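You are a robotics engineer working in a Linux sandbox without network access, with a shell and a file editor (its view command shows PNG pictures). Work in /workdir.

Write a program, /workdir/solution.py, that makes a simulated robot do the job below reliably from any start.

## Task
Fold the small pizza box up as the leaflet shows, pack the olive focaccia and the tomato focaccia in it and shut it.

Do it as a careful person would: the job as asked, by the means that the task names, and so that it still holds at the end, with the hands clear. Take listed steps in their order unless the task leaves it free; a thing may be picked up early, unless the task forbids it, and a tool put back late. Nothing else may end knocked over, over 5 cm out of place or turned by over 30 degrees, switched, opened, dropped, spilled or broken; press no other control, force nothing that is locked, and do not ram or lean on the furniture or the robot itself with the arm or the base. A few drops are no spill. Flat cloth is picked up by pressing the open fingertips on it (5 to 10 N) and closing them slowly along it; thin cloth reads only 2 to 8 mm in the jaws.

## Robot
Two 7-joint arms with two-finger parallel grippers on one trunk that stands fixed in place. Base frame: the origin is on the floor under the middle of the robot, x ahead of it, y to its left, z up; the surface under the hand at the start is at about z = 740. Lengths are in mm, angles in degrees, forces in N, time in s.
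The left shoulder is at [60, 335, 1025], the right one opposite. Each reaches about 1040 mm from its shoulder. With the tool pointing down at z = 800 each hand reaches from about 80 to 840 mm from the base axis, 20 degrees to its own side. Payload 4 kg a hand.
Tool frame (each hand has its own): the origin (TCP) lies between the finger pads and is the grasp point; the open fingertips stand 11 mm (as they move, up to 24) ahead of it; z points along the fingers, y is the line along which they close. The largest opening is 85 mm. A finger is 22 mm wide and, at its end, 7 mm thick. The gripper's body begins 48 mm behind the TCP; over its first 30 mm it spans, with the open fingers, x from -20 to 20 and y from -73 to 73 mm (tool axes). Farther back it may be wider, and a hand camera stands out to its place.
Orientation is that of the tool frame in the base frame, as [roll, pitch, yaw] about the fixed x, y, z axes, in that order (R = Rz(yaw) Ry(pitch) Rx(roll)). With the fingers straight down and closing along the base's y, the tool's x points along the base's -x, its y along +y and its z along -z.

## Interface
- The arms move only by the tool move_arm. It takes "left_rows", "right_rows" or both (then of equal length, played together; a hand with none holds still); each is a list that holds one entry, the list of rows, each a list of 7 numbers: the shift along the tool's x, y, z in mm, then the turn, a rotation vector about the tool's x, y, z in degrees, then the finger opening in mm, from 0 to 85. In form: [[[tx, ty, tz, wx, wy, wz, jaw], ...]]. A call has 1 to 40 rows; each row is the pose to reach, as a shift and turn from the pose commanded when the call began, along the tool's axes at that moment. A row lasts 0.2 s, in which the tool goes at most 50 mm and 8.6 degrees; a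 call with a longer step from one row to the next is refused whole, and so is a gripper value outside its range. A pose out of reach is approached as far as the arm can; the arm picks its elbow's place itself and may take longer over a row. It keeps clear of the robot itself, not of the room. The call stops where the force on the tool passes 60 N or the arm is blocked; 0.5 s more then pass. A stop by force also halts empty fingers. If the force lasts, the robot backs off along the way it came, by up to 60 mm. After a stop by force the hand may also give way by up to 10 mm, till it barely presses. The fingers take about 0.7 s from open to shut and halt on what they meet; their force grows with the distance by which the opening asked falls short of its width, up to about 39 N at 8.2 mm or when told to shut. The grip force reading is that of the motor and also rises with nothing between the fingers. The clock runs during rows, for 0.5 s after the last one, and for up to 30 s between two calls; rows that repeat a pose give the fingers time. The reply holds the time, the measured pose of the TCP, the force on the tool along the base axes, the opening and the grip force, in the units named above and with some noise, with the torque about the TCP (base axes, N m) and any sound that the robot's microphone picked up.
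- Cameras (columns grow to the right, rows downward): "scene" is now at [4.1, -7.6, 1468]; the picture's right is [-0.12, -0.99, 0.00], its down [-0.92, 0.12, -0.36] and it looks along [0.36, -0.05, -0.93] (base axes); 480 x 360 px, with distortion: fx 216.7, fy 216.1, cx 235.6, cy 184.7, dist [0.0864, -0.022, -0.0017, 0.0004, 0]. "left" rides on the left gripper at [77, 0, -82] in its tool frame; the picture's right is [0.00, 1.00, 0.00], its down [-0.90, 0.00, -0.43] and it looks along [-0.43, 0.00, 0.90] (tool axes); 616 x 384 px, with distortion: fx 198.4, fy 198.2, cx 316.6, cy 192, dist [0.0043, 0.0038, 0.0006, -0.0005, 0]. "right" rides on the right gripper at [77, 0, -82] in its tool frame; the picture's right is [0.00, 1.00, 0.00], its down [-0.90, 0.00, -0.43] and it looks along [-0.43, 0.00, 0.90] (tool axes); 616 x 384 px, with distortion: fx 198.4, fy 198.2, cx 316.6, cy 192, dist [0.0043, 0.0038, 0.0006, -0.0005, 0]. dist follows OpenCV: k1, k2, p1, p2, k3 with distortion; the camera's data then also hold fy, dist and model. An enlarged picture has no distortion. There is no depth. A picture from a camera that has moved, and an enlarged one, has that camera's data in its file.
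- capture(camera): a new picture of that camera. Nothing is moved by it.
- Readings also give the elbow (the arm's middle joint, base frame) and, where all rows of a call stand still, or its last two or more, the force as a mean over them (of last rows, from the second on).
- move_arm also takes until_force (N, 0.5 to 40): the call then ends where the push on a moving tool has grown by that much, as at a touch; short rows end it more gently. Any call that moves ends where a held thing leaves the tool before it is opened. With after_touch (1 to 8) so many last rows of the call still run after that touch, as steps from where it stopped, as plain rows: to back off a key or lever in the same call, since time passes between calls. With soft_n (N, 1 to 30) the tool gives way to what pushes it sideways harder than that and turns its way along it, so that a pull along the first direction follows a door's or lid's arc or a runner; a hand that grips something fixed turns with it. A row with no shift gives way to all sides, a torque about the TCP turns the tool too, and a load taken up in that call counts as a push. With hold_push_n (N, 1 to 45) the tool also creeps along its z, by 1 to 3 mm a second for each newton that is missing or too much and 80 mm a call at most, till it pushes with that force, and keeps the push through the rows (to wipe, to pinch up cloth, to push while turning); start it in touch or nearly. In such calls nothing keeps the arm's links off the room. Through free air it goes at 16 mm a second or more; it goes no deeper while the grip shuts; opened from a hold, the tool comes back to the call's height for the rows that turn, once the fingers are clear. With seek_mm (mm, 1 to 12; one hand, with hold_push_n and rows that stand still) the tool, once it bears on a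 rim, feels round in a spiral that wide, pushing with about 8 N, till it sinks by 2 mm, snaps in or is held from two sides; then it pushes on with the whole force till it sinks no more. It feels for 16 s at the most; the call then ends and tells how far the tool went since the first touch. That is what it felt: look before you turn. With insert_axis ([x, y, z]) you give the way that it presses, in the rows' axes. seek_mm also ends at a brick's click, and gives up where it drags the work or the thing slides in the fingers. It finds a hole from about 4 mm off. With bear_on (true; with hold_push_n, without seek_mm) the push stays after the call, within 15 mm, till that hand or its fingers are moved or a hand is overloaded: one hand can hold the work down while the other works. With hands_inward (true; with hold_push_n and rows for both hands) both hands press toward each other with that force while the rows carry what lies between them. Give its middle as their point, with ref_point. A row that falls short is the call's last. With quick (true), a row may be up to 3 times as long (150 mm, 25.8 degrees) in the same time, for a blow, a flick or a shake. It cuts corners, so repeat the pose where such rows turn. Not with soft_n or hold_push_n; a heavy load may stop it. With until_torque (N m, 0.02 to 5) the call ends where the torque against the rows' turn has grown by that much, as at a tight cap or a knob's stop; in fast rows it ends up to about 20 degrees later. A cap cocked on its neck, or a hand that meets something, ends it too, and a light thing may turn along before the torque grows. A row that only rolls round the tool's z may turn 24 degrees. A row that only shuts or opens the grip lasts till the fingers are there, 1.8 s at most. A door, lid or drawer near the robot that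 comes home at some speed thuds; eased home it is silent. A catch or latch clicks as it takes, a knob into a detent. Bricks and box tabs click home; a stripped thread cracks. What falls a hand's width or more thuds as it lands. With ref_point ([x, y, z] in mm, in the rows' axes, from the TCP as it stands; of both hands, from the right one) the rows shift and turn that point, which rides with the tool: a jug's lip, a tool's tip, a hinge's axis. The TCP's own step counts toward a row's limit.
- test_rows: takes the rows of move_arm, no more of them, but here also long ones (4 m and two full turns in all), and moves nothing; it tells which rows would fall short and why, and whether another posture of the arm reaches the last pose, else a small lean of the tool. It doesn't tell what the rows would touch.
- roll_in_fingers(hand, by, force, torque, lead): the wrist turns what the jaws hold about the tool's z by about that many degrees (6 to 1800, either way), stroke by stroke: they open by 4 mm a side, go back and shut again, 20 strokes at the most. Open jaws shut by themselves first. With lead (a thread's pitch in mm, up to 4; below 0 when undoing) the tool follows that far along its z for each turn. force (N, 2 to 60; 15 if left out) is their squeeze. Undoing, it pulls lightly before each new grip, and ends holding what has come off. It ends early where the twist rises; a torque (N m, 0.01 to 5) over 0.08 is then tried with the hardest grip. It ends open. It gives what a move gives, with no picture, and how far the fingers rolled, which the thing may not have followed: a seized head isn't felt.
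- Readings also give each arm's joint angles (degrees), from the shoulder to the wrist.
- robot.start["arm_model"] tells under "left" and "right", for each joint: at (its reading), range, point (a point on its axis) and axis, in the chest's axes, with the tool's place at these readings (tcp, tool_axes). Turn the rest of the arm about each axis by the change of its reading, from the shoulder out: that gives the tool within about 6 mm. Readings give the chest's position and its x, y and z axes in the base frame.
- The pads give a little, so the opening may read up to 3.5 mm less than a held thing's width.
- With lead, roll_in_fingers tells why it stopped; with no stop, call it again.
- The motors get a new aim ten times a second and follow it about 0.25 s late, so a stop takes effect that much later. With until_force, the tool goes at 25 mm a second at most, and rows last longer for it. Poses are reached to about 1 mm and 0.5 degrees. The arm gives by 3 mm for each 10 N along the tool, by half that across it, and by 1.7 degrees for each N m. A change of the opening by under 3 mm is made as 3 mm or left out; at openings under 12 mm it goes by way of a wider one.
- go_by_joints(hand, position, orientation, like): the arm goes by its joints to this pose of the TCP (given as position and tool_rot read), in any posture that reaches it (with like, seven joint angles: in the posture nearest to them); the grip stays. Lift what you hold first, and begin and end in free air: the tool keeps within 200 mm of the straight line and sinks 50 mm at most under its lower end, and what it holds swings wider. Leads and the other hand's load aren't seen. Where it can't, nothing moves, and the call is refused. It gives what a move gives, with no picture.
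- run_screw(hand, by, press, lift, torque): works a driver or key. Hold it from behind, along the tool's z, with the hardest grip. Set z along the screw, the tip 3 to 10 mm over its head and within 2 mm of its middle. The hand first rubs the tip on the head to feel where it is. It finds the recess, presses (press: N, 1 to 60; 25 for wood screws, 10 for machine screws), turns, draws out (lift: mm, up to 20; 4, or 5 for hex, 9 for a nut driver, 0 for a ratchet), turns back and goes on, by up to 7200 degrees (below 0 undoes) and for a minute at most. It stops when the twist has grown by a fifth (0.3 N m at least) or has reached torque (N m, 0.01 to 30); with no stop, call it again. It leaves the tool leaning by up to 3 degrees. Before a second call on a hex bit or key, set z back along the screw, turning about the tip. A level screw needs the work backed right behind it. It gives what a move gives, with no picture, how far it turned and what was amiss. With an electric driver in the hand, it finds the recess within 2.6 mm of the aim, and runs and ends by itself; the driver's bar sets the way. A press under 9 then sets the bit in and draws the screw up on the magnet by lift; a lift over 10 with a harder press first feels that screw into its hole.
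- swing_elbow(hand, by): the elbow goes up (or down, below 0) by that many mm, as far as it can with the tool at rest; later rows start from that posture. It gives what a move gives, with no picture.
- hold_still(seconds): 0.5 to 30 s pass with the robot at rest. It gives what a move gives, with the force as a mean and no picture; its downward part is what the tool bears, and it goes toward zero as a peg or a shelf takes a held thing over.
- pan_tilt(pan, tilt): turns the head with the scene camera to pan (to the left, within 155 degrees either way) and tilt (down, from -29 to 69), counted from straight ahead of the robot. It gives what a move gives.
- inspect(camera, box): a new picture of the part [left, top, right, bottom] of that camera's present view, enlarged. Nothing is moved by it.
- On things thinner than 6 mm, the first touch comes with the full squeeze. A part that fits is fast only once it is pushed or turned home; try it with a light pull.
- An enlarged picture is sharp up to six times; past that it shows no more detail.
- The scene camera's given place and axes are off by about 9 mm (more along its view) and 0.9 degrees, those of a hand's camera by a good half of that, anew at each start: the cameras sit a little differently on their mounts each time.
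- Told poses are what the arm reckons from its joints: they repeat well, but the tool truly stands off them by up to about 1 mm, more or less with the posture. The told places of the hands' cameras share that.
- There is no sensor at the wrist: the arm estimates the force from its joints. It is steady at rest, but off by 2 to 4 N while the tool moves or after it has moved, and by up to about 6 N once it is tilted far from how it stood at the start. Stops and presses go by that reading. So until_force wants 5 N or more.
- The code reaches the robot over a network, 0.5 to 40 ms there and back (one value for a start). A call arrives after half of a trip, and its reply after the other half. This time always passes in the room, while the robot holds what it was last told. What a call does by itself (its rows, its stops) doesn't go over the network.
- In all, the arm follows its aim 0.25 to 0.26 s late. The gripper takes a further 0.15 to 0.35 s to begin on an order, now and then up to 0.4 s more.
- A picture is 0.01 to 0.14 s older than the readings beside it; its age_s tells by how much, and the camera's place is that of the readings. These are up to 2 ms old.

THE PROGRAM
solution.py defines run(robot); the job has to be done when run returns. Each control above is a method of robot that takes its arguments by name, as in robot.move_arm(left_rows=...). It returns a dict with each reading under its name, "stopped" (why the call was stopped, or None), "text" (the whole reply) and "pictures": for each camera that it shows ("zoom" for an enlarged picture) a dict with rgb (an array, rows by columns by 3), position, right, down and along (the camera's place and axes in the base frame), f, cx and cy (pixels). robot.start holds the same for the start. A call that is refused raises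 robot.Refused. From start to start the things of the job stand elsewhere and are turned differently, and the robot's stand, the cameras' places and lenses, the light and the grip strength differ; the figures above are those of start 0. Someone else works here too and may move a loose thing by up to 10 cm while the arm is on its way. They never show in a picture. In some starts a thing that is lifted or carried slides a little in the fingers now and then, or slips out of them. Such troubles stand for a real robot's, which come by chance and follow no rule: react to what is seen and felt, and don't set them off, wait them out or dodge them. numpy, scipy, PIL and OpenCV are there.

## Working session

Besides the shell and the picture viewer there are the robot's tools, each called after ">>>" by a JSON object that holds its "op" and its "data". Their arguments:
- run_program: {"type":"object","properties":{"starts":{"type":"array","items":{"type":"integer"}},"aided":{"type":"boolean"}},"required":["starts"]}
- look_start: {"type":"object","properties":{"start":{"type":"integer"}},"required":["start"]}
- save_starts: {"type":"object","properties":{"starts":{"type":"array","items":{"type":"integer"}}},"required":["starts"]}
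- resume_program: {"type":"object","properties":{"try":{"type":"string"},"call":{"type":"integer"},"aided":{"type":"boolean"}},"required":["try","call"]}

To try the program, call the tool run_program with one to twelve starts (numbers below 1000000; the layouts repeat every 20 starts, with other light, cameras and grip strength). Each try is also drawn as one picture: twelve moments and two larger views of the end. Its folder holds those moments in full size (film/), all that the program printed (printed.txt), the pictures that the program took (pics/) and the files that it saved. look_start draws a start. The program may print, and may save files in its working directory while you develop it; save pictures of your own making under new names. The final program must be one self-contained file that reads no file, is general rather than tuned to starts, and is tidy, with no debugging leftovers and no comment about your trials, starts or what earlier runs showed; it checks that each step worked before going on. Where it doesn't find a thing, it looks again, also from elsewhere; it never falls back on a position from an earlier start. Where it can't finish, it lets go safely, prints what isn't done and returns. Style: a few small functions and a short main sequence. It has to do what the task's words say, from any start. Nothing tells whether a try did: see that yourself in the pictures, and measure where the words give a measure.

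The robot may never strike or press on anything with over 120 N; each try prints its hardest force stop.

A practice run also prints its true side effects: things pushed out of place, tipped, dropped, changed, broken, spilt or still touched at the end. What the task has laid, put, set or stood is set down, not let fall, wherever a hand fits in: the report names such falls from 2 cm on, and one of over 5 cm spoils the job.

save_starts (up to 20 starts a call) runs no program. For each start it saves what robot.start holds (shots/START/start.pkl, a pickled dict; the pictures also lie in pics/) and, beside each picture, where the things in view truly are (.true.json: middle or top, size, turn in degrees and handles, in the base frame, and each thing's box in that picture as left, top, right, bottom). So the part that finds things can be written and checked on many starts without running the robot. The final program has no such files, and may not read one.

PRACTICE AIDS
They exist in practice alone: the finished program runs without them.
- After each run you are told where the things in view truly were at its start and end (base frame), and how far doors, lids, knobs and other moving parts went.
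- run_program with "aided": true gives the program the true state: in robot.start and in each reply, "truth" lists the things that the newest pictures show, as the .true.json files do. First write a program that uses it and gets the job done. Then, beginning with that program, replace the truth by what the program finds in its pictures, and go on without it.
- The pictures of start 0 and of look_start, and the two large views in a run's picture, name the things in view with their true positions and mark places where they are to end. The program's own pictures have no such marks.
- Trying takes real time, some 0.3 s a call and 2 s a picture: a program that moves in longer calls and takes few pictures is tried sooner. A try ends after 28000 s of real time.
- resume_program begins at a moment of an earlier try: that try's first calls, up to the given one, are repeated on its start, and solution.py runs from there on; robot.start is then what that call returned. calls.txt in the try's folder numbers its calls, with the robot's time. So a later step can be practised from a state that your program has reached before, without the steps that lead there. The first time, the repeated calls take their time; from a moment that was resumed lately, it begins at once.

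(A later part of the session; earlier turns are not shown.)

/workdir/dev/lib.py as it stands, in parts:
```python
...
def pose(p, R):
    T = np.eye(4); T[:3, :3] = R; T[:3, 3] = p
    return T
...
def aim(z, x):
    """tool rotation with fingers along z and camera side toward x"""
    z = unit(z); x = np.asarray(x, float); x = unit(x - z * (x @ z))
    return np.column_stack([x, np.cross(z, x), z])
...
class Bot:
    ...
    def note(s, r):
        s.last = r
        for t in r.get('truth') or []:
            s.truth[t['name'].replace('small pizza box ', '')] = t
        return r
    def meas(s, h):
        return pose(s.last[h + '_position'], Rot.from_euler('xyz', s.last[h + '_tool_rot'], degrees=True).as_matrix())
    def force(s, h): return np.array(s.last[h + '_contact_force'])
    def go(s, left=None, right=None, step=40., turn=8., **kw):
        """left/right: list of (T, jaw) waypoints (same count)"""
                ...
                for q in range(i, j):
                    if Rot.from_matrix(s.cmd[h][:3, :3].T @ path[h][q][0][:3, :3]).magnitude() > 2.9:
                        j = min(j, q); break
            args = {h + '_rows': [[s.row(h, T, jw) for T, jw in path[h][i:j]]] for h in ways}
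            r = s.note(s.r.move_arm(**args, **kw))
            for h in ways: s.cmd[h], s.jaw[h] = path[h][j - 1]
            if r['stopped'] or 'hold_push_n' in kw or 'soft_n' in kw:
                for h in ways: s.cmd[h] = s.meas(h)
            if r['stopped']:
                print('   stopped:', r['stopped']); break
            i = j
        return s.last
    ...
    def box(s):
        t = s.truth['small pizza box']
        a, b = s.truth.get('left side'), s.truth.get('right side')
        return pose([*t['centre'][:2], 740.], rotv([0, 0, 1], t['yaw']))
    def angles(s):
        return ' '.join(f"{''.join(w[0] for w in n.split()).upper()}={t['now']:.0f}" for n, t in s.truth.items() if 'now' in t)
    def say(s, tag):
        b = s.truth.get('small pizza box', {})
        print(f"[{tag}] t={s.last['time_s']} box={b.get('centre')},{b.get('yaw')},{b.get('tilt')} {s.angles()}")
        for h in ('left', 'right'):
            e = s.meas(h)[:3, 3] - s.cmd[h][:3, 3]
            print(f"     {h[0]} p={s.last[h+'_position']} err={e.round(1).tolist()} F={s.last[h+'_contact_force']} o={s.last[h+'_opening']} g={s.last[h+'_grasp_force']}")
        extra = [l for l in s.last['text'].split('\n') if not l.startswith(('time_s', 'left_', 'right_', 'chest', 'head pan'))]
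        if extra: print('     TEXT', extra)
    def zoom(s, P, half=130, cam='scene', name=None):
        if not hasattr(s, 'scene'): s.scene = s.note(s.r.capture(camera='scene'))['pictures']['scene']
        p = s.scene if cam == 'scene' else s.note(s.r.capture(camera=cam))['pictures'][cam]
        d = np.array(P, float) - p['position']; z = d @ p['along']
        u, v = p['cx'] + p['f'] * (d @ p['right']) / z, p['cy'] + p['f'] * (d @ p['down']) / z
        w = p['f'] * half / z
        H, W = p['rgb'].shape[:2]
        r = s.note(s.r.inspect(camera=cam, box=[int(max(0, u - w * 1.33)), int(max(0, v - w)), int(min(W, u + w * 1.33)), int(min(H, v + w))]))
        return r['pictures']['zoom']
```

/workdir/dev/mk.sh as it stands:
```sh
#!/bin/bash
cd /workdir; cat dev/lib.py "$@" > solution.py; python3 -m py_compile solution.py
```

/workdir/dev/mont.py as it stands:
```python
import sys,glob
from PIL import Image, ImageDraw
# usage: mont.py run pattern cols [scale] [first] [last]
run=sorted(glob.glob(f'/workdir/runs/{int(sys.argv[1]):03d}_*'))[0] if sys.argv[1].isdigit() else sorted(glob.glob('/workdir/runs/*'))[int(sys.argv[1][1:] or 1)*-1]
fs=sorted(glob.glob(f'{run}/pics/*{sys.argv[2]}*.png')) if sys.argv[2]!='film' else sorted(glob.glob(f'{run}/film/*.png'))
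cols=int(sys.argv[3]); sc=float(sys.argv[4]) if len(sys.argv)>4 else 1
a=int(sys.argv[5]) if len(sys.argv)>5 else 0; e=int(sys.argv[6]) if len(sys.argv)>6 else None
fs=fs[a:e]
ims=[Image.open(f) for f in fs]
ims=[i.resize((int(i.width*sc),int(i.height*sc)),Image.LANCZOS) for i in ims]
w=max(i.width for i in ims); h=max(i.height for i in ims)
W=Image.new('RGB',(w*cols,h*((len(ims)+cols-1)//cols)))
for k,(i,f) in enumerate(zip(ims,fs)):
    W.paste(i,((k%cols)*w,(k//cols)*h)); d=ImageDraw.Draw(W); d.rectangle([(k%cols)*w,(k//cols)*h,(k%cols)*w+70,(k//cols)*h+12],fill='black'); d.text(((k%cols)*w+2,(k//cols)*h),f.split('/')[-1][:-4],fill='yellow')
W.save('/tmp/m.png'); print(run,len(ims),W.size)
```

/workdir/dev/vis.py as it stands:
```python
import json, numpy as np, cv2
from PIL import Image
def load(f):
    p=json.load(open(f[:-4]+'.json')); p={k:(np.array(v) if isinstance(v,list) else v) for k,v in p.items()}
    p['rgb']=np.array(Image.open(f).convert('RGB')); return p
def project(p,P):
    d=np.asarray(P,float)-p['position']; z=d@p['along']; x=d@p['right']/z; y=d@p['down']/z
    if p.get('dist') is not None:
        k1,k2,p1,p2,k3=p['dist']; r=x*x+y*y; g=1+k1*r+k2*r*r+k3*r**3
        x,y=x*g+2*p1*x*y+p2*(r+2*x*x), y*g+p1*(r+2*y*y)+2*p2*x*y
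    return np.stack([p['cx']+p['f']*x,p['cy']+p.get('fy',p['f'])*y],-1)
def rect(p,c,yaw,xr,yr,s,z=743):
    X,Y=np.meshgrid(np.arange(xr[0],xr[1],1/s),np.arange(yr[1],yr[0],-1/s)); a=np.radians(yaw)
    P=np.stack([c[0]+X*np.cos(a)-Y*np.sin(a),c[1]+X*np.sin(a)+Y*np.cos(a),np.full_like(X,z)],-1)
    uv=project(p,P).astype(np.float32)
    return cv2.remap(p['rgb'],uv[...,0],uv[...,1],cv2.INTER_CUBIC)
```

>>> {"op": "run_program", "data": {"starts": [4], "aided": true}}

```text
start 4: the program ran to its end; ended at 3 s after 12 calls; force stops 0; side effects: none; picture: runs/005_start4/film.png
truly, at the start (base frame, mm): small pizza box middle [423.0, 143.0, 741.0], turned -4.0 degrees; olive focaccia middle [572.0, -169.0, 758.0], turned 166.0 degrees; small pizza box inside top [424.0, 145.0, 743.0], turned -4.0 degrees; tomato focaccia middle [490.0, -151.0, 758.0], turned 170.0 degrees; small pizza box right back ear middle [543.0, 241.0, 741.0], turned to 0.0 degrees (shut 90.0, open 0.0); small pizza box back wall middle [430.0, 249.0, 741.0], turned to -0.0 degrees (shut 90.0, open 0.0); small pizza box right side middle [537.0, 136.0, 741.0], turned to 0.0 degrees (shut 90.0, open 0.0); small pizza box right lid wing middle [540.0, 347.0, 741.0], turned to 0.0 degrees (shut 90.0, open 0.0); small pizza box lid middle [436.0, 350.0, 741.0], turned to 0.0 degrees (shut 90.0, open 0.0); focaccia board middle [531.0, -160.0, 744.0], turned 168.0 degrees; small pizza box left back ear middle [317.0, 256.0, 741.0], turned to 0.0 degrees (shut 90.0, open 0.0); small pizza box inner wall middle [413.0, -18.0, 741.0], turned to -0.0 degrees (shut 90.0, open 0.0); small pizza box left side middle [310.0, 150.0, 741.0], turned to 0.0 degrees (shut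 90.0, open 0.0); small pizza box left lid wing middle [334.0, 360.0, 741.0], turned to 0.0 degrees (shut 90.0, open 0.0); small pizza box wall top middle [415.0, 9.0, 741.0], turned to -0.0 degrees (shut 90.0, open 0.0); small pizza box right front ear middle [530.0, 29.0, 741.0], turned to -0.0 degrees (shut 90.0, open 0.0)
truly, at the end (base frame, mm): small pizza box middle [423.0, 143.0, 741.0], turned -4.0 degrees; olive focaccia middle [572.0, -169.0, 758.0], turned 166.0 degrees; small pizza box inside top [424.0, 145.0, 743.0], turned -4.0 degrees; tomato focaccia middle [490.0, -151.0, 758.0], turned 170.0 degrees; small pizza box lid flap middle [443.0, 446.0, 741.0], turned to 0.0 degrees (shut 90.0, open 0.0); focaccia board middle [531.0, -160.0, 744.0], turned 168.0 degrees; small pizza box left lid wing middle [334.0, 360.0, 741.0], turned to 0.0 degrees (shut 90.0, open 0.0); small pizza box lid middle [436.0, 350.0, 741.0], turned to 0.0 degrees (shut 90.0, open 0.0); small yellow t-shirt middle [698.0, -461.0, 772.0], its own corners (two of the hem, then the upper outer ends) [[619.0, -465.0, 741.0], [691.0, -457.0, 741.0], [747.0, -559.0, 741.0], [643.0, -384.0, 741.0]], the middle of its top edge [782.0, -484.0, 745.0], 21% lying open; small pizza box right lid wing middle [540.0, 347.0, 741.0], turned to 0.0 degrees (shut 90.0, open 0.0); small pizza box left back ear middle [317.0, 256.0, 741.0], turned to 0.0 degrees (shut 90.0, open 0.0); small pizza box back wall middle [430.0, 249.0, 741.0], turned to -0.0 degrees (shut 90.0, open 0.0)
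truly, parts that move: small pizza box right back ear turns from 90 (shut) to 0 (open) degrees: 0 at the start, 0 to 0 on the way, 0 at the end; small pizza box back wall turns from 90 (shut) to 0 (open) degrees: -0 at the start, -0 to -0 on the way, -0 at the end; small pizza box right side turns from 90 (shut) to 0 (open) degrees: 0 at the start, 0 to 0 on the way, 0 at the end; small pizza box right lid wing turns from 90 (shut) to 0 (open) degrees: 0 at the start, 0 to 0 on the way, 0 at the end; small pizza box lid turns from 90 (shut) to 0 (open) degrees: 0 at the start, 0 to 0 on the way, 0 at the end; small pizza box left back ear turns from 90 (shut) to 0 (open) degrees: 0 at the start, 0 to 0 on the way, 0 at the end; small pizza box inner wall turns from 90 (shut) to 0 (open) degrees: -0 at the start, -0 to -0 on the way, -0 at the end; small pizza box left side turns from 90 (shut) to 0 (open) degrees: 0 at the start, 0 to 0 on the way, 0 at the end
```

```bash
cd /workdir; cat > /tmp/r.py <<'EOF'
import sys,glob; sys.path.insert(0,'dev')
from vis import *
acc=0;w=0
s=3; xr=(-160,160); yr=(-210,345)
for f in sorted(glob.glob('runs/005_start4/pics/*zoom.png')):
    p=load(f); im=rect(p,(423,143),-3.6,xr,yr,s).astype(float)
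    q=dict(p); h,ww=p['rgb'].shape[:2]; m=np.zeros((h,ww),np.uint8); m[3:-3,3:-3]=1; q['rgb']=cv2.distanceTransform(m,cv2.DIST_L2,3)
    m=np.clip(rect(q,(423,143),-3.6,xr,yr,s),0,None)**3
    acc=acc+im*m[...,None]; w=w+m
im=(acc/(w[...,None]+1e-6)).clip(0,255).astype(np.uint8)
cv2.imwrite('/tmp/flat.png',im[...,::-1])
hsv=cv2.cvtColor(im,cv2.COLOR_RGB2HSV); m=(hsv[...,1]>50).astype(np.uint8)
cs,_=cv2.findContours(m,cv2.RETR_CCOMP,cv2.CHAIN_APPROX_NONE)
for c in sorted(cs,key=cv2.contourArea)[::-1][:4]:
    a=cv2.approxPolyDP(c,2.5,True)[:,0]
    print([(round(xr[0]+x/s,1),round(yr[1]-y/s,1)) for x,y in a.tolist()])
cv2.imwrite('/tmp/flat.png',cv2.rotate(im[...,::-1],cv2.ROTATE_90_CLOCKWISE))
EOF
python3 /tmp/r.py
```

```text
[(-73.0, 321.3), (-75.7, 318.0), (-85.3, 282.3), (-91.0, 280.0), (-91.7, 274.7), (-127.7, 260.0), (-131.3, 256.7), (-131.0, 179.3), (-115.0, 151.0), (-105.7, 140.7), (-98.7, 136.3), (-91.3, 134.7), (-91.0, 132.0), (-94.7, 129.0), (-94.3, 103.0), (-94.7, 81.3), (-95.7, 79.0), (-96.7, 82.0), (-95.7, 125.3), (-97.0, 133.3), (-130.3, 133.3), (-133.7, 129.3), (-141.7, 112.0), (-141.3, 79.0), (-143.3, 76.3), (-142.7, 30.0), (-143.7, -16.0), (-142.7, -25.3), (-142.7, -80.0), (-140.7, -81.3), (-140.7, -121.0), (-136.7, -126.7), (-135.0, -132.3), (-133.3, -133.0), (-132.0, -138.0), (-130.0, -139.0), (-96.7, -139.0), (-95.3, -138.0), (-95.0, -132.7), (-90.7, -133.7), (-88.0, -182.0), (-86.0, -185.3), (-71.0, -185.3), (-68.7, -188.0), (-66.7, -188.3), (-37.0, -188.0), (-34.3, -185.3), (18.7, -185.0), (26.7, -185.3), (30.3, -188.3), (61.7, -188.0), (64.3, -185.3), (79.0, -185.3), (81.0, -182.3), (83.3, -133.3), (87.3, -133.0), (88.3, -139.0), (121.7, -139.0), (124.0, -137.3), (133.0, -118.7), (132.3, -81.0), (134.3, -79.0), (133.7, 74.0), (133.3, 77.3), (131.3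, 78.7), (131.7, 112.7), (121.3, 133.3), (89.0, 133.7), (86.0, 131.7), (85.3, 128.7), (84.3, 130.0), (80.3, 130.7), (81.3, 135.3), (86.0, 136.3), (93.3, 140.7), (104.3, 151.7), (112.3, 164.0), (120.3, 180.0), (120.0, 258.3), (80.3, 274.3), (79.7, 280.7), (73.7, 283.0), (62.0, 321.7)]
[(-156.3, 37.3), (-154.7, -21.7), (-157.7, -22.3), (-158.0, -24.0), (-159.3, -22.3), (-153.0, -209.7), (-139.7, -209.7), (-143.3, -163.0), (-144.3, -163.0), (-143.0, -161.7), (-143.3, -155.7), (-144.3, -155.3), (-143.7, -149.0), (-145.3, -148.7), (-144.0, -145.0), (-145.7, -136.7), (-144.7, -133.0), (-145.7, -133.0), (-145.3, -130.7), (-146.3, -130.3), (-145.0, -129.3), (-146.0, -128.0), (-145.3, -124.3), (-146.3, -124.0), (-146.0, -114.3), (-147.0, -114.0), (-146.0, -111.0), (-148.0, -101.3), (-147.0, -99.0), (-148.0, -99.3), (-147.3, -91.7), (-149.7, -73.7), (-149.7, -59.3), (-151.0, -56.7), (-150.0, -56.3), (-153.7, -14.7), (-152.3, -12.0), (-154.3, -6.3), (-153.3, -2.0)]
[(27.3, -74.7), (29.0, -73.7), (60.3, -73.7), (62.0, -74.3), (62.3, -76.7), (61.3, -77.7), (29.0, -78.0), (27.3, -77.3)]
[(-71.0, -76.7), (-70.0, -74.0), (-37.0, -74.0), (-35.7, -75.0), (-36.0, -77.3), (-69.7, -78.0)]
```

View /tmp/flat.png

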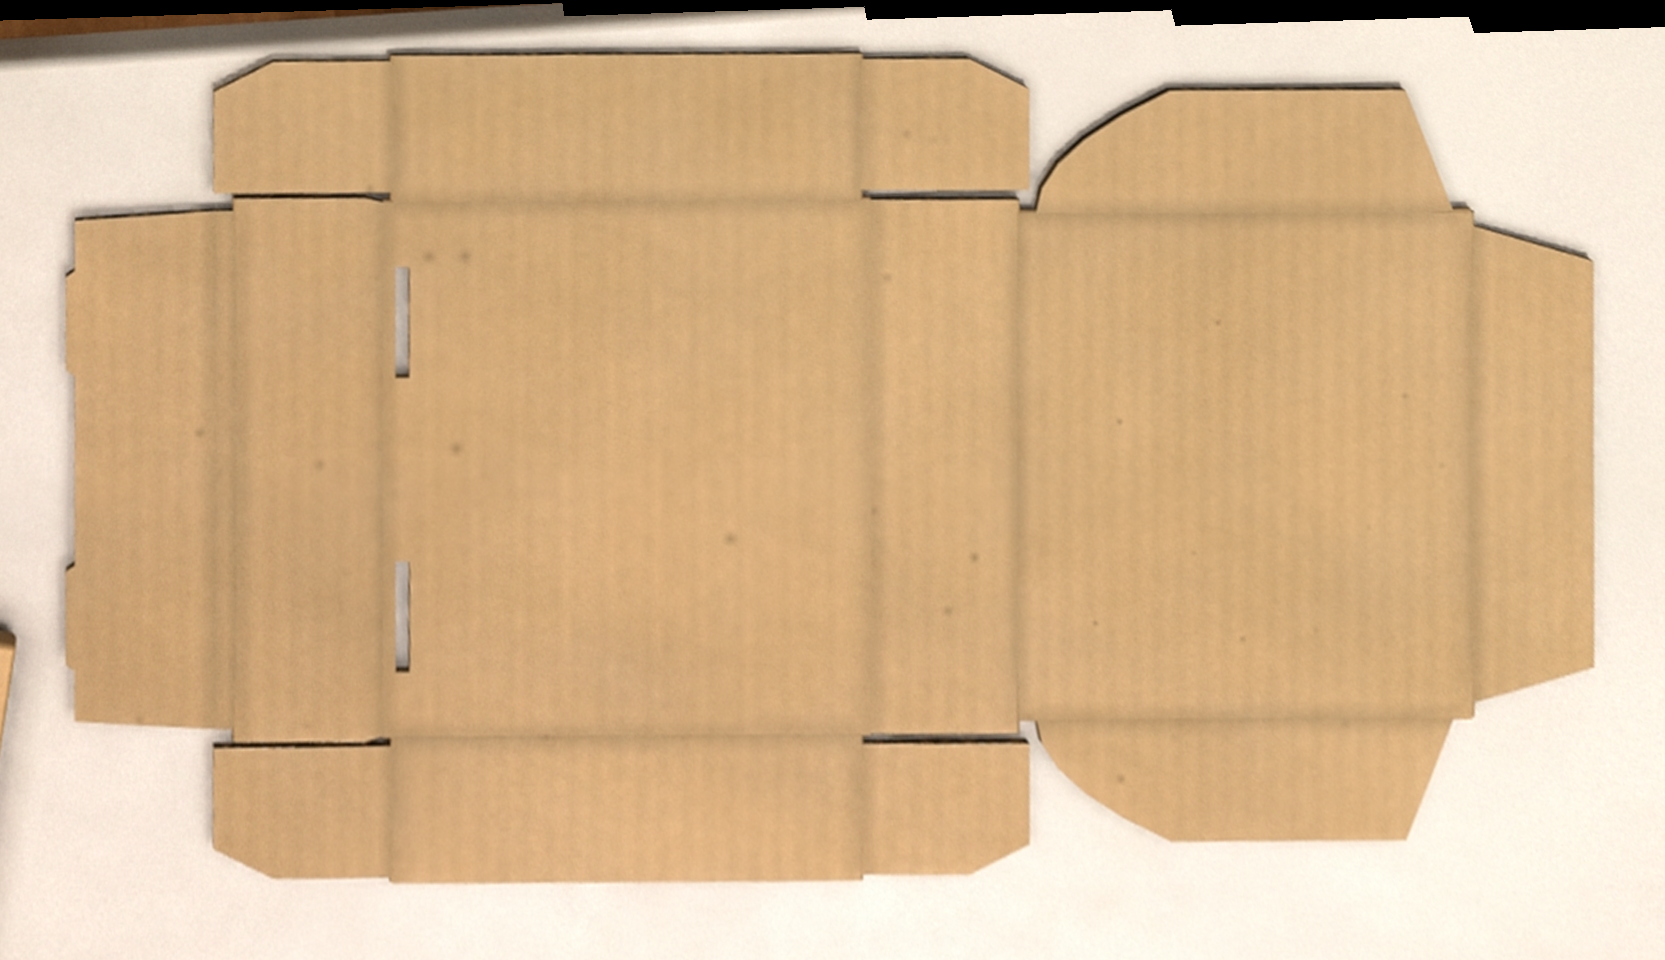

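```bash
cd /workdir
cat >> dev/lib.py <<'EOF'

def tip(o): return 24 - (56.7 - np.sqrt(57 ** 2 - (o / 2 - 5.5) ** 2))
def put(B, R, local, P):
    """pose with tool rotation R (box axes) such that the tool point `local` is at box point P"""
    return B @ pose(np.asarray(P, float) - R @ np.asarray(local, float), R)
def shift(T, d):
    T = T.copy(); T[:3, 3] += d; return T
S = lambda a: np.sin(np.radians(a))
C = lambda a: np.cos(np.radians(a))
def refresh(b):
    b.note(b.r.capture(camera='scene'))
EOF
cat > dev/e3.py <<'EOF'

def run(robot):
    b = Bot(robot)
    B = b.box(); c = B[:3, 3]
    RL = aim([S(25), 0, -C(25)], [0, -1, 0])
    RR = aim([-S(6), 0, -C(6)], [0, -1, 0])
    # which finger is outer (box +X)?
    sg = np.sign(RR[0, 1]); pad = [0, sg * 42.5, 11]
    b.go(left=[(put(B, RL, [0, 0, 24], [-60, 20, 100]), 0), (put(B, RL, [0, 0, 24], [-60, 20, 15]), 0)],
         right=[(put(B, RR, pad, [146, 0, 100]), 85), (put(B, RR, pad, [146, 0, 10]), 85)])
    b.say('above')
    b.go(left=[(shift(b.cmd['left'], [0, 0, -20]), 0)], until_force=8, step=2)
    b.say('hold')
    print('tipz', (b.meas('left') @ [0, 0, 24, 1])[2] - 740)
    b.go(right=[(shift(b.cmd['right'], [0, 0, -20]), 85)], until_force=5, step=1.5)
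    b.say('touch')
    z = (b.meas('right') @ [*pad, 1])[2] - 740
    print('padz', z)
    z0 = z + abs(b.force('right')[2]) * 0.3
    b.go(right=[(put(B, RR, pad, [146, 0, z0 + .3]), 85)])
    b.say('hover')
    b.go(right=[(put(B, RR, pad, [137.5, 0, z0 + .3]), 85)], step=2)
    b.say('edge')
    b.zoom(c + [0, -60, 20], 110)
    def at(a, r=48): return (put(B, RR, pad, [89 + r * C(a), 0, z0 + .3 + r * S(a) * .9]), 85)
    for a0, a1 in ((0, 10), (10, 30), (30, 50)):
        b.go(right=[at(a) for a in np.linspace(a0, a1, 6)[1:]])
        b.say(f'arc {a1}')
    b.zoom(c + [0, -60, 20], 110)
    for x in (110, 100, 90, 80, 70):
        b.go(right=[(put(B, RR, pad, [x, 0, 30]), 85)], step=5)
        b.say(f'push {x}')
        b.go(right=[(put(B, RR, pad, [135, 0, 30]), 85)], step=8)
        b.say(f'   back')
    b.zoom(c + [0, -60, 20], 110)
    for i in range(3):
        b.note(robot.hold_still(seconds=5)); print(b.angles())
EOF
dev/mk.sh dev/e3.py
```

```text
(no output)
```

>>> {"op": "run_program", "data": {"starts": [8], "aided": true}}

```text
start 8: the program ran to its end; ended at 51 s after 25 calls; force stops 0; side effects: pizza is still touched; picture: runs/006_start8/film.png
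truly, at the start (base frame, mm): small pizza box middle [515.0, 166.0, 741.0], turned -92.0 degrees; olive focaccia middle [566.0, -148.0, 758.0], turned 90.0 degrees; small pizza box inside top [517.0, 166.0, 743.0], turned -92.0 degrees; tomato focaccia middle [562.0, -64.0, 758.0], turned 94.0 degrees; focaccia board middle [564.0, -106.0, 744.0], turned 92.0 degrees; small pizza box left side middle [519.0, 280.0, 741.0], turned to 0.0 degrees (shut 90.0, open 0.0); small pizza box left front ear middle [412.0, 283.0, 741.0], turned to -0.0 degrees (shut 90.0, open 0.0); small pizza box front wall middle [409.0, 170.0, 741.0], turned to -0.0 degrees (shut 90.0, open 0.0); small pizza box wall top middle [381.0, 171.0, 741.0], turned to -0.0 degrees (shut 90.0, open 0.0); small pizza box left back ear middle [625.0, 276.0, 741.0], turned to 0.0 degrees (shut 90.0, open 0.0); small pizza box back wall middle [622.0, 162.0, 741.0], turned to -0.0 degrees (shut 90.0, open 0.0); small pizza box inner wall middle [354.0, 172.0, 741.0], turned to 0.0 degrees (shut 90.0, open 0.0); small pizza box right side middle [511.0, 52.0, 741.0], turned to 0.0 degrees (shut 90.0, open 0.0); small pizza box right front ear middle [404.0, 56.0, 741.0], turned to -0.0 degrees (shut 90.0, open 0.0); small pizza box right back ear middle [617.0, 49.0, 741.0], turned to 0.0 degrees (shut 90.0, open 0.0); small yellow t-shirt middle [698.0, -411.0, 772.0], its own corners (two of the hem, then the upper outer ends) [[619.0, -415.0, 741.0], [691.0, -407.0, 741.0], [747.0, -509.0, 741.0], [643.0, -334.0, 741.0]], the middle of its top edge [782.0, -434.0, 745.0], 21% lying open
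truly, at the end (base frame, mm): small pizza box middle [515.0, 166.0, 741.0], turned -92.0 degrees; olive focaccia middle [566.0, -148.0, 758.0], turned 90.0 degrees; small pizza box inside top [517.0, 166.0, 743.0], turned -92.0 degrees; tomato focaccia middle [562.0, -64.0, 758.0], turned 94.0 degrees; small pizza box right side middle [511.0, 52.0, 741.0], turned to -0.0 degrees (shut 90.0, open 0.0); small pizza box left side middle [519.0, 280.0, 741.0], turned to -0.0 degrees (shut 90.0, open 0.0); small pizza box left back ear middle [625.0, 276.0, 741.0], turned to -0.0 degrees (shut 90.0, open 0.0); small pizza box back wall middle [622.0, 162.0, 741.0], turned to -0.0 degrees (shut 90.0, open 0.0); small pizza box right back ear middle [617.0, 49.0, 741.0], turned to -0.0 degrees (shut 90.0, open 0.0); small pizza box right front ear middle [404.0, 56.0, 741.0], turned to -0.0 degrees (shut 90.0, open 0.0); small pizza box left front ear middle [412.0, 283.0, 741.0], turned to 0.0 degrees (shut 90.0, open 0.0); small pizza box front wall middle [409.0, 170.0, 741.0], turned to -0.0 degrees (shut 90.0, open 0.0); small pizza box wall top middle [381.0, 171.0, 741.0], turned to 0.0 degrees (shut 90.0, open 0.0); focaccia board middle [564.0, -106.0, 744.0], turned 92.0 degrees; small pizza box inner wall middle [354.0, 172.0, 741.0], turned to 0.0 degrees (shut 90.0, open 0.0); small pizza box left lid wing middle [729.0, 262.0, 741.0], turned to 0.0 degrees (shut 90.0, open 0.0)
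truly, parts that move: small pizza box left side turns from 90 (shut) to 0 (open) degrees: 0 at the start, 0 to 0 on the way, -0 at the end; small pizza box left front ear turns from 90 (shut) to 0 (open) degrees: -0 at the start, -0 to -0 on the way, 0 at the end; small pizza box front wall turns from 90 (shut) to 0 (open) degrees: -0 at the start, -0 to -0 on the way, -0 at the end; small pizza box wall top turns from 90 (shut) to 0 (open) degrees: -0 at the start, -0 to -0 on the way, 0 at the end; small pizza box left back ear turns from 90 (shut) to 0 (open) degrees: 0 at the start, 0 to 0 on the way, -0 at the end; small pizza box back wall turns from 90 (shut) to 0 (open) degrees: -0 at the start, -0 to -0 on the way, -0 at the end; small pizza box inner wall turns from 90 (shut) to 0 (open) degrees: 0 at the start, 0 to 0 on the way, 0 at the end; small pizza box right side turns from 90 (shut) to 0 (open) degrees: 0 at the start, 0 to 0 on the way, -0 at the end
 o=85.2 g=0.0
     TEXT ["right joints allow a turn about the tool's z of: [350.0, -70.0]"]
[push 90] t=22.8 box=[515.0, 166.0, 741.0],-92.0,0 LS=-0 LFE=0 FW=-0 WT=0 LBE=0 BW=-0 IW=0 RS=-0 RFE=-0 RBE=-0 LLW=0 L=0
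     l p=[537.0, 235.2, 766.4] err=[0.0, 0.0, 0.1] F=[0.6, 1.9, 0.1] o=0.0 g=16.9
     r p=[513.7, 116.3, 784.5] err=[0.4, -0.8, -0.9] F=[-2.7, -0.8, 0.5] o=85.2 g=0.0
     TEXT ["right joints allow a turn about the tool's z of: [340.0, -70.0]"]
[   back] t=24.5 box=[515.0, 166.0, 741.0],-92.0,0 LS=-0 LFE=0 FW=-0 WT=0 LBE=0 BW=-0 IW=0 RS=-0 RFE=-0 RBE=-0 LLW=0 L=0
     l p=[537.0, 235.2, 766.4] err=[0.0, 0.0, 0.1] F=[0.5, 2.1, 0.2] o=0.0 g=16.5
     r p=[511.9, 71.6, 785.3] err=[0.2, -0.6, -0.1] F=[-2.5, -0.1, 1.1] o=85.2 g=0.0
     TEXT ["right joints allow a turn about the tool's z of: [350.0, -70.0]"]
[push 80] t=27.2 box=[515.0, 166.0, 742.0],-92.0,0 LS=-0 LFE=0 FW=-0 WT=0 LBE=0 BW=-0 IW=0 RS=-0 RFE=-0 RBE=-0 LLW=0 L=0
     l p=[537.0, 235.2, 766.4] err=[0.0, 0.0, 0.1] F=[0.6, 1.8, 0.1] o=0.0 g=16.6
     r p=[513.8, 127.2, 784.8] err=[0.2, 0.1, -0.6] F=[-2.3, -0.9, -0.2] o=85.2 g=0.1
     TEXT ["right joints allow a turn about the tool's z of: [340.0, -70.0]"]
[   back] t=29.1 box=[515.0, 166.0, 741.0],-92.0,0 LS=-0 LFE=0 FW=-0 WT=0 LBE=0 BW=-0 IW=0 RS=-0 RFE=-0 RBE=-0 LLW=0 L=0
     l p=[537.0, 235.2, 766.4] err=[0.0, 0.0, 0.1] F=[0.6, 2.0, 0.1] o=0.0 g=16.8
     r p=[511.5, 71.6, 785.6] err=[-0.2, -0.6, 0.2] F=[-2.1, 0.6, 0.0] o=85.2 g=0.2
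     TEXT ["right joints allow a turn about the tool's z of: [350.0, -70.0]"]
[push 70] t=32.2 box=[515.0, 166.0, 741.0],-92.0,0 LS=-0 LFE=0 FW=-0 WT=0 LBE=0 BW=-0 IW=0 RS=-0 RFE=-0 RBE=-0 LLW=0 L=0
     l p=[537.0, 235.2, 766.4] err=[0.0, 0.0, 0.1] F=[0.5, 1.8, 0.1] o=0.0 g=16.9
     r p=[514.6, 136.9, 784.6] err=[0.6, -0.2, -0.8] F=[-1.1, -0.4, 0.4] o=85.2 g=0.1
     TEXT ["right joints allow a turn about the tool's z of: [340.0, -70.0]"]
[   back] t=34.5 box=[515.0, 166.0, 741.0],-92.0,0 LS=-0 LFE=0 FW=-0 WT=0 LBE=0 BW=-0 IW=0 RS=-0 RFE=-0 RBE=-0 LLW=0 L=0
     l p=[537.0, 235.2, 766.4] err=[0.0, 0.0, 0.1] F=[0.6, 2.0, 0.1] o=0.0 g=16.6
     r p=[512.2, 71.7, 785.4] err=[0.5, -0.5, 0.0] F=[-0.5, 0.4, 0.1] o=85.2 g=0.1
     TEXT ["right joints allow a turn about the tool's z of: [350.0, -70.0]"]
LS=-0 LFE=0 FW=-0 WT=0 LBE=0 BW=-0 IW=0 RS=-0 RFE=-0 RBE=-0 LLW=0 L=0
LS=-0 LFE=0 FW=-0 WT=0 LBE=-0 BW=-0 IW=0 RS=-0 RFE=-0 RBE=-0 LLW=0 L=0
LS=-0 LFE=0 FW=-0 WT=0 LBE=-0 BW=-0 IW=0 RS=-0 RFE=-0 RBE=-0 LLW=0 L=0
```

```bash
cd /workdir; cat $(ls -d runs/* | tail -1)/printed.txt | grep -v "joints allow" | cut -c1-220 | head -70; python3 dev/mont.py L zoom 3
```

```text
[above] t=2.9 box=[515.0, 166.0, 741.0],-92.0,0 LS=0 LFE=-0 FW=-0 WT=-0 LBE=0 BW=-0 IW=0 RS=0 RFE=-0 RBE=0 LLW=0
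     l p=[536.9, 235.3, 776.1] err=[-0.5, -0.1, -0.7] F=[0.2, 1.4, -0.7] o=0.0 g=16.6
     r p=[510.8, 61.5, 765.2] err=[-0.5, 0.3, -0.2] F=[-1.9, -0.2, 0.4] o=85.2 g=0.3
   stopped: stopped in row 9 (left hand): the force on the tool changed by as much as was asked; the commanded pose now lies on the row's line, as far along as the tool got
[hold] t=5.2 box=[515.0, 166.0, 741.0],-92.0,0 LS=0 LFE=0 FW=0 WT=-0 LBE=0 BW=0 IW=-0 RS=-0 RFE=0 RBE=0 LLW=0
     l p=[537.0, 235.2, 766.3] err=[0.0, 0.0, 0.0] F=[0.4, 2.1, 1.6] o=0.0 g=16.7
     r p=[511.1, 61.3, 765.6] err=[-0.2, 0.1, 0.2] F=[-1.8, -0.2, 0.4] o=85.2 g=0.0
tipz 4.530976813165239
   stopped: stopped in row 11 (right hand): the force on the tool changed by as much as was asked; the commanded pose now lies on the row's line, as far along as the tool got
[touch] t=7.9 box=[515.0, 166.0, 741.0],-92.0,0 LS=0 LFE=0 FW=0 WT=-0 LBE=0 BW=-0 IW=-0 RS=-0 RFE=0 RBE=0 LLW=0
     l p=[537.0, 235.2, 766.4] err=[0.0, 0.0, 0.1] F=[0.7, 1.8, 0.3] o=0.0 g=16.8
     r p=[510.7, 61.5, 755.2] err=[0.0, 0.0, 0.0] F=[-1.4, 0.4, 1.5] o=85.2 g=0.2
padz -0.11041380174685855
[hover] t=8.6 box=[515.0, 166.0, 741.0],-92.0,0 LS=0 LFE=0 FW=0 WT=-0 LBE=0 BW=-0 IW=-0 RS=-0 RFE=0 RBE=0 LLW=0
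     l p=[537.0, 235.2, 766.4] err=[0.0, 0.0, 0.1] F=[0.7, 1.7, 0.1] o=0.0 g=17.1
     r p=[512.0, 60.2, 755.3] err=[0.7, -1.0, -0.7] F=[-1.0, 0.4, 0.8] o=85.2 g=0.2
[edge] t=10.1 box=[515.0, 166.0, 741.0],-92.0,0 LS=0 LFE=0 FW=0 WT=-0 LBE=0 BW=-0 IW=-0 RS=-0 RFE=0 RBE=0 LLW=0
     l p=[537.0, 235.2, 766.4] err=[0.0, 0.0, 0.1] F=[0.6, 1.9, 0.1] o=0.0 g=16.9
     r p=[511.8, 69.4, 755.3] err=[0.2, -0.3, -0.7] F=[-1.2, 0.5, 0.5] o=85.2 g=0.0
[arc 10] t=11.6 box=[515.0, 166.0, 741.0],-92.0,0 LS=0 LFE=-0 FW=-0 WT=-0 LBE=0 BW=-0 IW=0 RS=-0 RFE=-0 RBE=-0 LLW=0
     l p=[537.0, 235.2, 766.4] err=[0.0, 0.0, 0.1] F=[0.5, 1.8, 0.1] o=0.0 g=16.6
     r p=[512.0, 70.5, 763.4] err=[0.3, -0.4, -0.1] F=[-1.6, -0.4, 0.1] o=85.2 g=0.0
[arc 30] t=13.1 box=[515.0, 166.0, 741.0],-92.0,0 LS=0 LFE=-0 FW=-0 WT=-0 LBE=0 BW=-0 IW=0 RS=-0 RFE=-0 RBE=-0 LLW=0
     l p=[537.0, 235.2, 766.4] err=[0.0, 0.0, 0.1] F=[0.6, 1.8, 0.0] o=0.0 g=16.3
     r p=[511.7, 76.4, 777.3] err=[-0.2, -0.2, -0.3] F=[-1.3, -0.3, -0.5] o=85.2 g=0.1
[arc 50] t=14.6 box=[515.0, 166.0, 741.0],-92.0,0 LS=-0 LFE=-0 FW=-0 WT=0 LBE=0 BW=-0 IW=0 RS=-0 RFE=-0 RBE=-0 LLW=0 L=0
     l p=[537.0, 235.2, 766.4] err=[0.0, 0.0, 0.1] F=[0.6, 1.8, 0.1] o=0.0 g=17.1
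     r p=[512.4, 87.0, 788.1] err=[0.1, -0.3, -1.0] F=[-0.2, 0.0, -0.6] o=85.2 g=0.0
[push 110] t=15.8 box=[515.0, 166.0, 741.0],-92.0,0 LS=-0 LFE=-0 FW=-0 WT=0 LBE=0 BW=-0 IW=0 RS=-0 RFE=-0 RBE=-0 LLW=0 L=0
     l p=[537.0, 235.2, 766.4] err=[0.0, 0.0, 0.1] F=[0.5, 1.9, 0.1] o=0.0 g=16.2
     r p=[513.0, 96.5, 784.6] err=[0.4, -0.7, -0.8] F=[-0.6, -0.8, 0.0] o=85.2 g=0.0
[   back] t=17.1 box=[515.0, 166.0, 741.0],-92.0,0 LS=-0 LFE=-0 FW=-0 WT=0 LBE=0 BW=-0 IW=0 RS=-0 RFE=-0 RBE=-0 LLW=0 L=0
     l p=[537.0, 235.2, 766.4] err=[0.0, 0.0, 0.1] F=[0.5, 2.1, 0.2] o=0.0 g=17.4
     r p=[511.9, 71.8, 785.6] err=[0.2, -0.4, 0.2] F=[-1.9, -0.7, -0.9] o=85.2 g=0.1
[push 100] t=19.0 box=[515.0, 166.0, 741.0],-92.0,0 LS=-0 LFE=-0 FW=-0 WT=0 LBE=0 BW=-0 IW=0 RS=-0 RFE=-0 RBE=-0 LLW=0 L=0
     l p=[537.0, 235.2, 766.4] err=[0.0, 0.0, 0.1] F=[0.5, 2.0, 0.1] o=0.0 g=16.8
     r p=[513.1, 106.2, 784.6] err=[0.2, -1.0, -0.8] F=[-1.3, 0.7, 0.8] o=85.2 g=0.1
[   back] t=20.5 box=[515.0, 166.0, 741.0],-92.0,0 LS=-0 LFE=0 FW=-0 WT=0 LBE=0 BW=-0 IW=0 RS=-0 RFE=-0 RBE=-0 LLW=0 L=0
     l p=[537.0, 235.2, 766.4] err=[0.0, 0.0, 0.1] F=[0.6, 2.0, 0.2] o=0.0 g=16.8
     r p=[512.4, 71.9, 785.3] err=[0.7, -0.3, -0.1] F=[-1.0, 0.2, 2.2] o=85.2 g=0.0
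[push 90] t=22.8 box=[515.0, 166.0, 741.0],-92.0,0 LS=-0 LFE=0 FW=-0 WT=0 LBE=0 BW=-0 IW=0 RS=-0 RFE=-0 RBE=-0 LLW=0 L=0
     l p=[537.0, 235.2, 766.4] err=[0.0, 0.0, 0.1] F=[0.6, 1.9, 0.1] o=0.0 g=16.9
     r p=[513.7, 116.3, 784.5] err=[0.4, -0.8, -0.9] F=[-2.7, -0.8, 0.5] o=85.2 g=0.0
[   back] t=24.5 box=[515.0, 166.0, 741.0],-92.0,0 LS=-0 LFE=0 FW=-0 WT=0 LBE=0 BW=-0 IW=0 RS=-0 RFE=-0 RBE=-0 LLW=0 L=0
     l p=[537.0, 235.2, 766.4] err=[0.0, 0.0, 0.1] F=[0.5, 2.1, 0.2] o=0.0 g=16.5
     r p=[511.9, 71.6, 785.3] err=[0.2, -0.6, -0.1] F=[-2.5, -0.1, 1.1] o=85.2 g=0.0
[push 80] t=27.2 box=[515.0, 166.0, 742.0],-92.0,0 LS=-0 LFE=0 FW=-0 WT=0 LBE=0 BW=-0 IW=0 RS=-0 RFE=-0 RBE=-0 LLW=0 L=0
     l p=[537.0, 235.2, 766.4] err=[0.0, 0.0, 0.1] F=[0.6, 1.8, 0.1] o=0.0 g=16.6
     r p=[513.8, 127.2, 784.8] err=[0.2, 0.1, -0.6] F=[-2.3, -0.9, -0.2] o=85.2 g=0.1
[   back] t=29.1 box=[515.0, 166.0, 741.0],-92.0,0 LS=-0 LFE=0 FW=-0 WT=0 LBE=0 BW=-0 IW=0 RS=-0 RFE=-0 RBE=-0 LLW=0 L=0
     l p=[537.0, 235.2, 766.4] err=[0.0, 0.0, 0.1] F=[0.6, 2.0, 0.1] o=0.0 g=16.8
     r p=[511.5, 71.6, 785.6] err=[-0.2, -0.6, 0.2] F=[-2.1, 0.6, 0.0] o=85.2 g=0.2
[push 70] t=32.2 box=[515.0, 166.0, 741.0],-92.0,0 LS=-0 LFE=0 FW=-0 WT=0 LBE=0 BW=-0 IW=0 RS=-0 RFE=-0 RBE=-0 LLW=0 L=0
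     l p=[537.0, 235.2, 766.4] err=[0.0, 0.0, 0.1] F=[0.5, 1.8, 0.1] o=0.0 g=16.9
     r p=[514.6, 136.9, 784.6] err=[0.6, -0.2, -0.8] F=[-1.1, -0.4, 0.4] o=85.2 g=0.1
[   back] t=34.5 box=[515.0, 166.0, 741.0],-92.0,0 LS=-0 LFE=0 FW=-0 WT=0 LBE=0 BW=-0 IW=0 RS=-0 RFE=-0 RBE=-0 LLW=0 L=0
     l p=[537.0, 235.2, 766.4] err=[0.0, 0.0, 0.1] F=[0.6, 2.0, 0.1] o=0.0 g=16.6
     r p=[512.2, 71.7, 785.4] err=[0.5, -0.5, 0.0] F=[-0.5, 0.4, 0.1] o=85.2 g=0.1
LS=-0 LFE=0 FW=-0 WT=0 LBE=0 BW=-0 IW=0 RS=-0 RFE=-0 RBE=-0 LLW=0 L=0
LS=-0 LFE=0 FW=-0 WT=0 LBE=-0 BW=-0 IW=0 RS=-0 RFE=-0 RBE=-0 LLW=0 L=0
LS=-0 LFE=0 FW=-0 WT=0 LBE=-0 BW=-0 IW=0 RS=-0 RFE=-0 RBE=-0 LLW=0 L=0
/workdir/runs/006_start8 3 (1440, 358)
```

View /tmp/m.png

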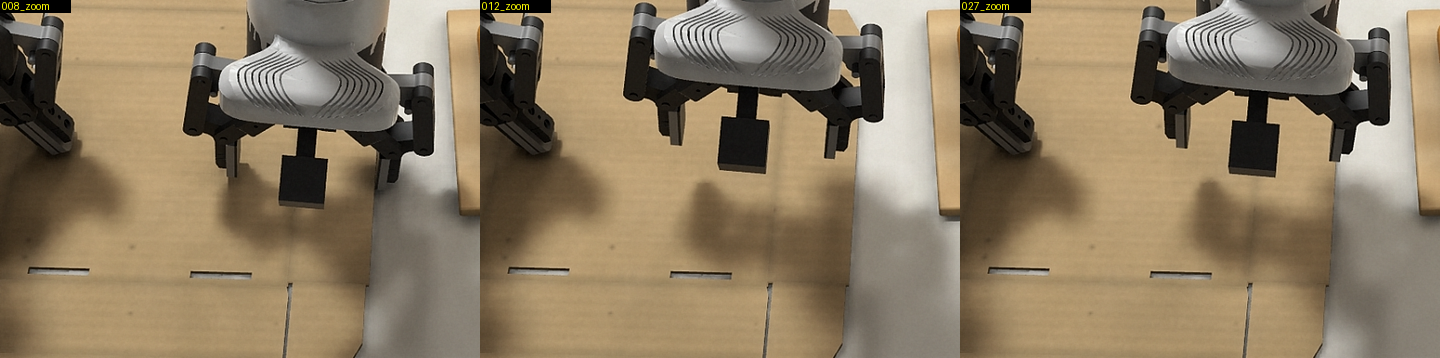

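```bash
cd /workdir; python3 - <<'EOF'
s=open('dev/lib.py').read()
a=s.index("    def say(s, tag):"); e=s.index("    def zoom(")
s=s[:a]+'''    def say(s, tag, hands='lr'):
        b = s.truth.get('small pizza box', {})
        out = f"[{tag}] {[int(v) for v in b.get('centre')]},{b.get('yaw'):.0f},{b.get('tilt')} {s.angles()}"
        for h in ('left', 'right'):
            if h[0] in hands:
                e = s.meas(h)[:3, 3] - s.cmd[h][:3, 3]
                out += f" |{h[0]} F={s.force(h).round().astype(int).tolist()}" + (f" e={e.round().astype(int).tolist()}" if np.abs(e).max() > 1.5 else '')
        print(out.replace(', ', ','))
        extra = [l for l in s.last['text'].split('\\n') if not l.startswith(('time_s', 'left_', 'right_', 'chest', 'head pan', 'left joints allow', 'right joints allow', 'stopped in'))]
        if extra: print('     TEXT', extra)
'''+s[e:]
s=s.replace('''for n, t in s.truth.items() if 'now' in t)''','''for n, t in s.truth.items() if abs(t.get('now', 0)) > 1)''')
s=s.replace('''print('   stopped:', r['stopped']); break''','''
                if 'changed by as much' not in r['stopped']: print('   stopped:', r['stopped'])
                break''').replace("if r['stopped']:\n                \n","if r['stopped']:\n")
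s=s.replace('''            if r['stopped']:
                if 'changed''','''            if r['stopped']:
                if 'changed''')
open('dev/lib.py','w').write(s)
EOF
cat > dev/e3.py <<'EOF'

def run(robot):
    b = Bot(robot)
    B = b.box(); c = B[:3, 3]; Bi = np.linalg.inv(B)
    RL = aim([S(10), 0, -C(10)], [0, -1, 0])
    RR = aim([-S(6), 0, -C(6)], [0, -1, 0])
    sg = np.sign(RR[0, 1]); pad = [0, sg * 42.5, 11]
    b.go(left=[(put(B, RL, [0, 0, 24], [-70, 20, 100]), 0), (put(B, RL, [0, 0, 24], [-70, 20, 8]), 0)],
         right=[(put(B, RR, pad, [146, 0, 100]), 85), (put(B, RR, pad, [146, 0, 10]), 85)])
    b.go(left=[(None, 0)] * 8, hold_push_n=20, bear_on=True)
    b.say('hold')
    b.go(right=[(put(B, RR, pad, [146, 0, .6]), 85)])
    b.say('hover')
    for x in (140, 138, 137, 136, 135, 134):
        b.go(right=[(put(B, RR, pad, [x, 0, .6]), 85)], step=2)
        b.say(f'edge {x} ' + str((Bi @ b.meas('right') @ [*pad, 1])[:3].round(1)))
        if abs(b.force('right')[1]) > 5: break
    r0 = x - 89
    def at(a, r=r0): return (put(B, RR, pad, [89 + r * C(a), 0, .6 + r * S(a) * .9]), 85)
    for a0, a1 in ((0, 10), (10, 30), (30, 50)):
        b.go(right=[at(a) for a in np.linspace(a0, a1, 6)[1:]])
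        b.say(f'arc {a1}')
    b.zoom(c + [0, -60, 20], 110)
    for x in (110, 100, 90, 80, 70):
        b.go(right=[(put(B, RR, pad, [x, 0, 30]), 85)], step=5)
        b.say(f'push {x}', 'r')
        b.go(right=[(put(B, RR, pad, [135, 0, 30]), 85)], step=8)
        b.say(f'   back', '')
    b.zoom(c + [0, -60, 20], 110)
    for i in range(3):
        b.note(robot.hold_still(seconds=5)); print(b.angles())
    away(b)
EOF
cat >> dev/lib.py <<'EOF'
def away(b):
    b.r.pan_tilt(pan=-150, tilt=-20)
EOF
dev/mk.sh dev/e3.py
cat > dev/p.sh <<'EOF'
#!/bin/bash
cd /workdir; cat $(ls -d runs/* | tail -1)/printed.txt | cut -c1-${1:-230}
EOF
chmod +x dev/p.sh
```

```text
(no output)
```

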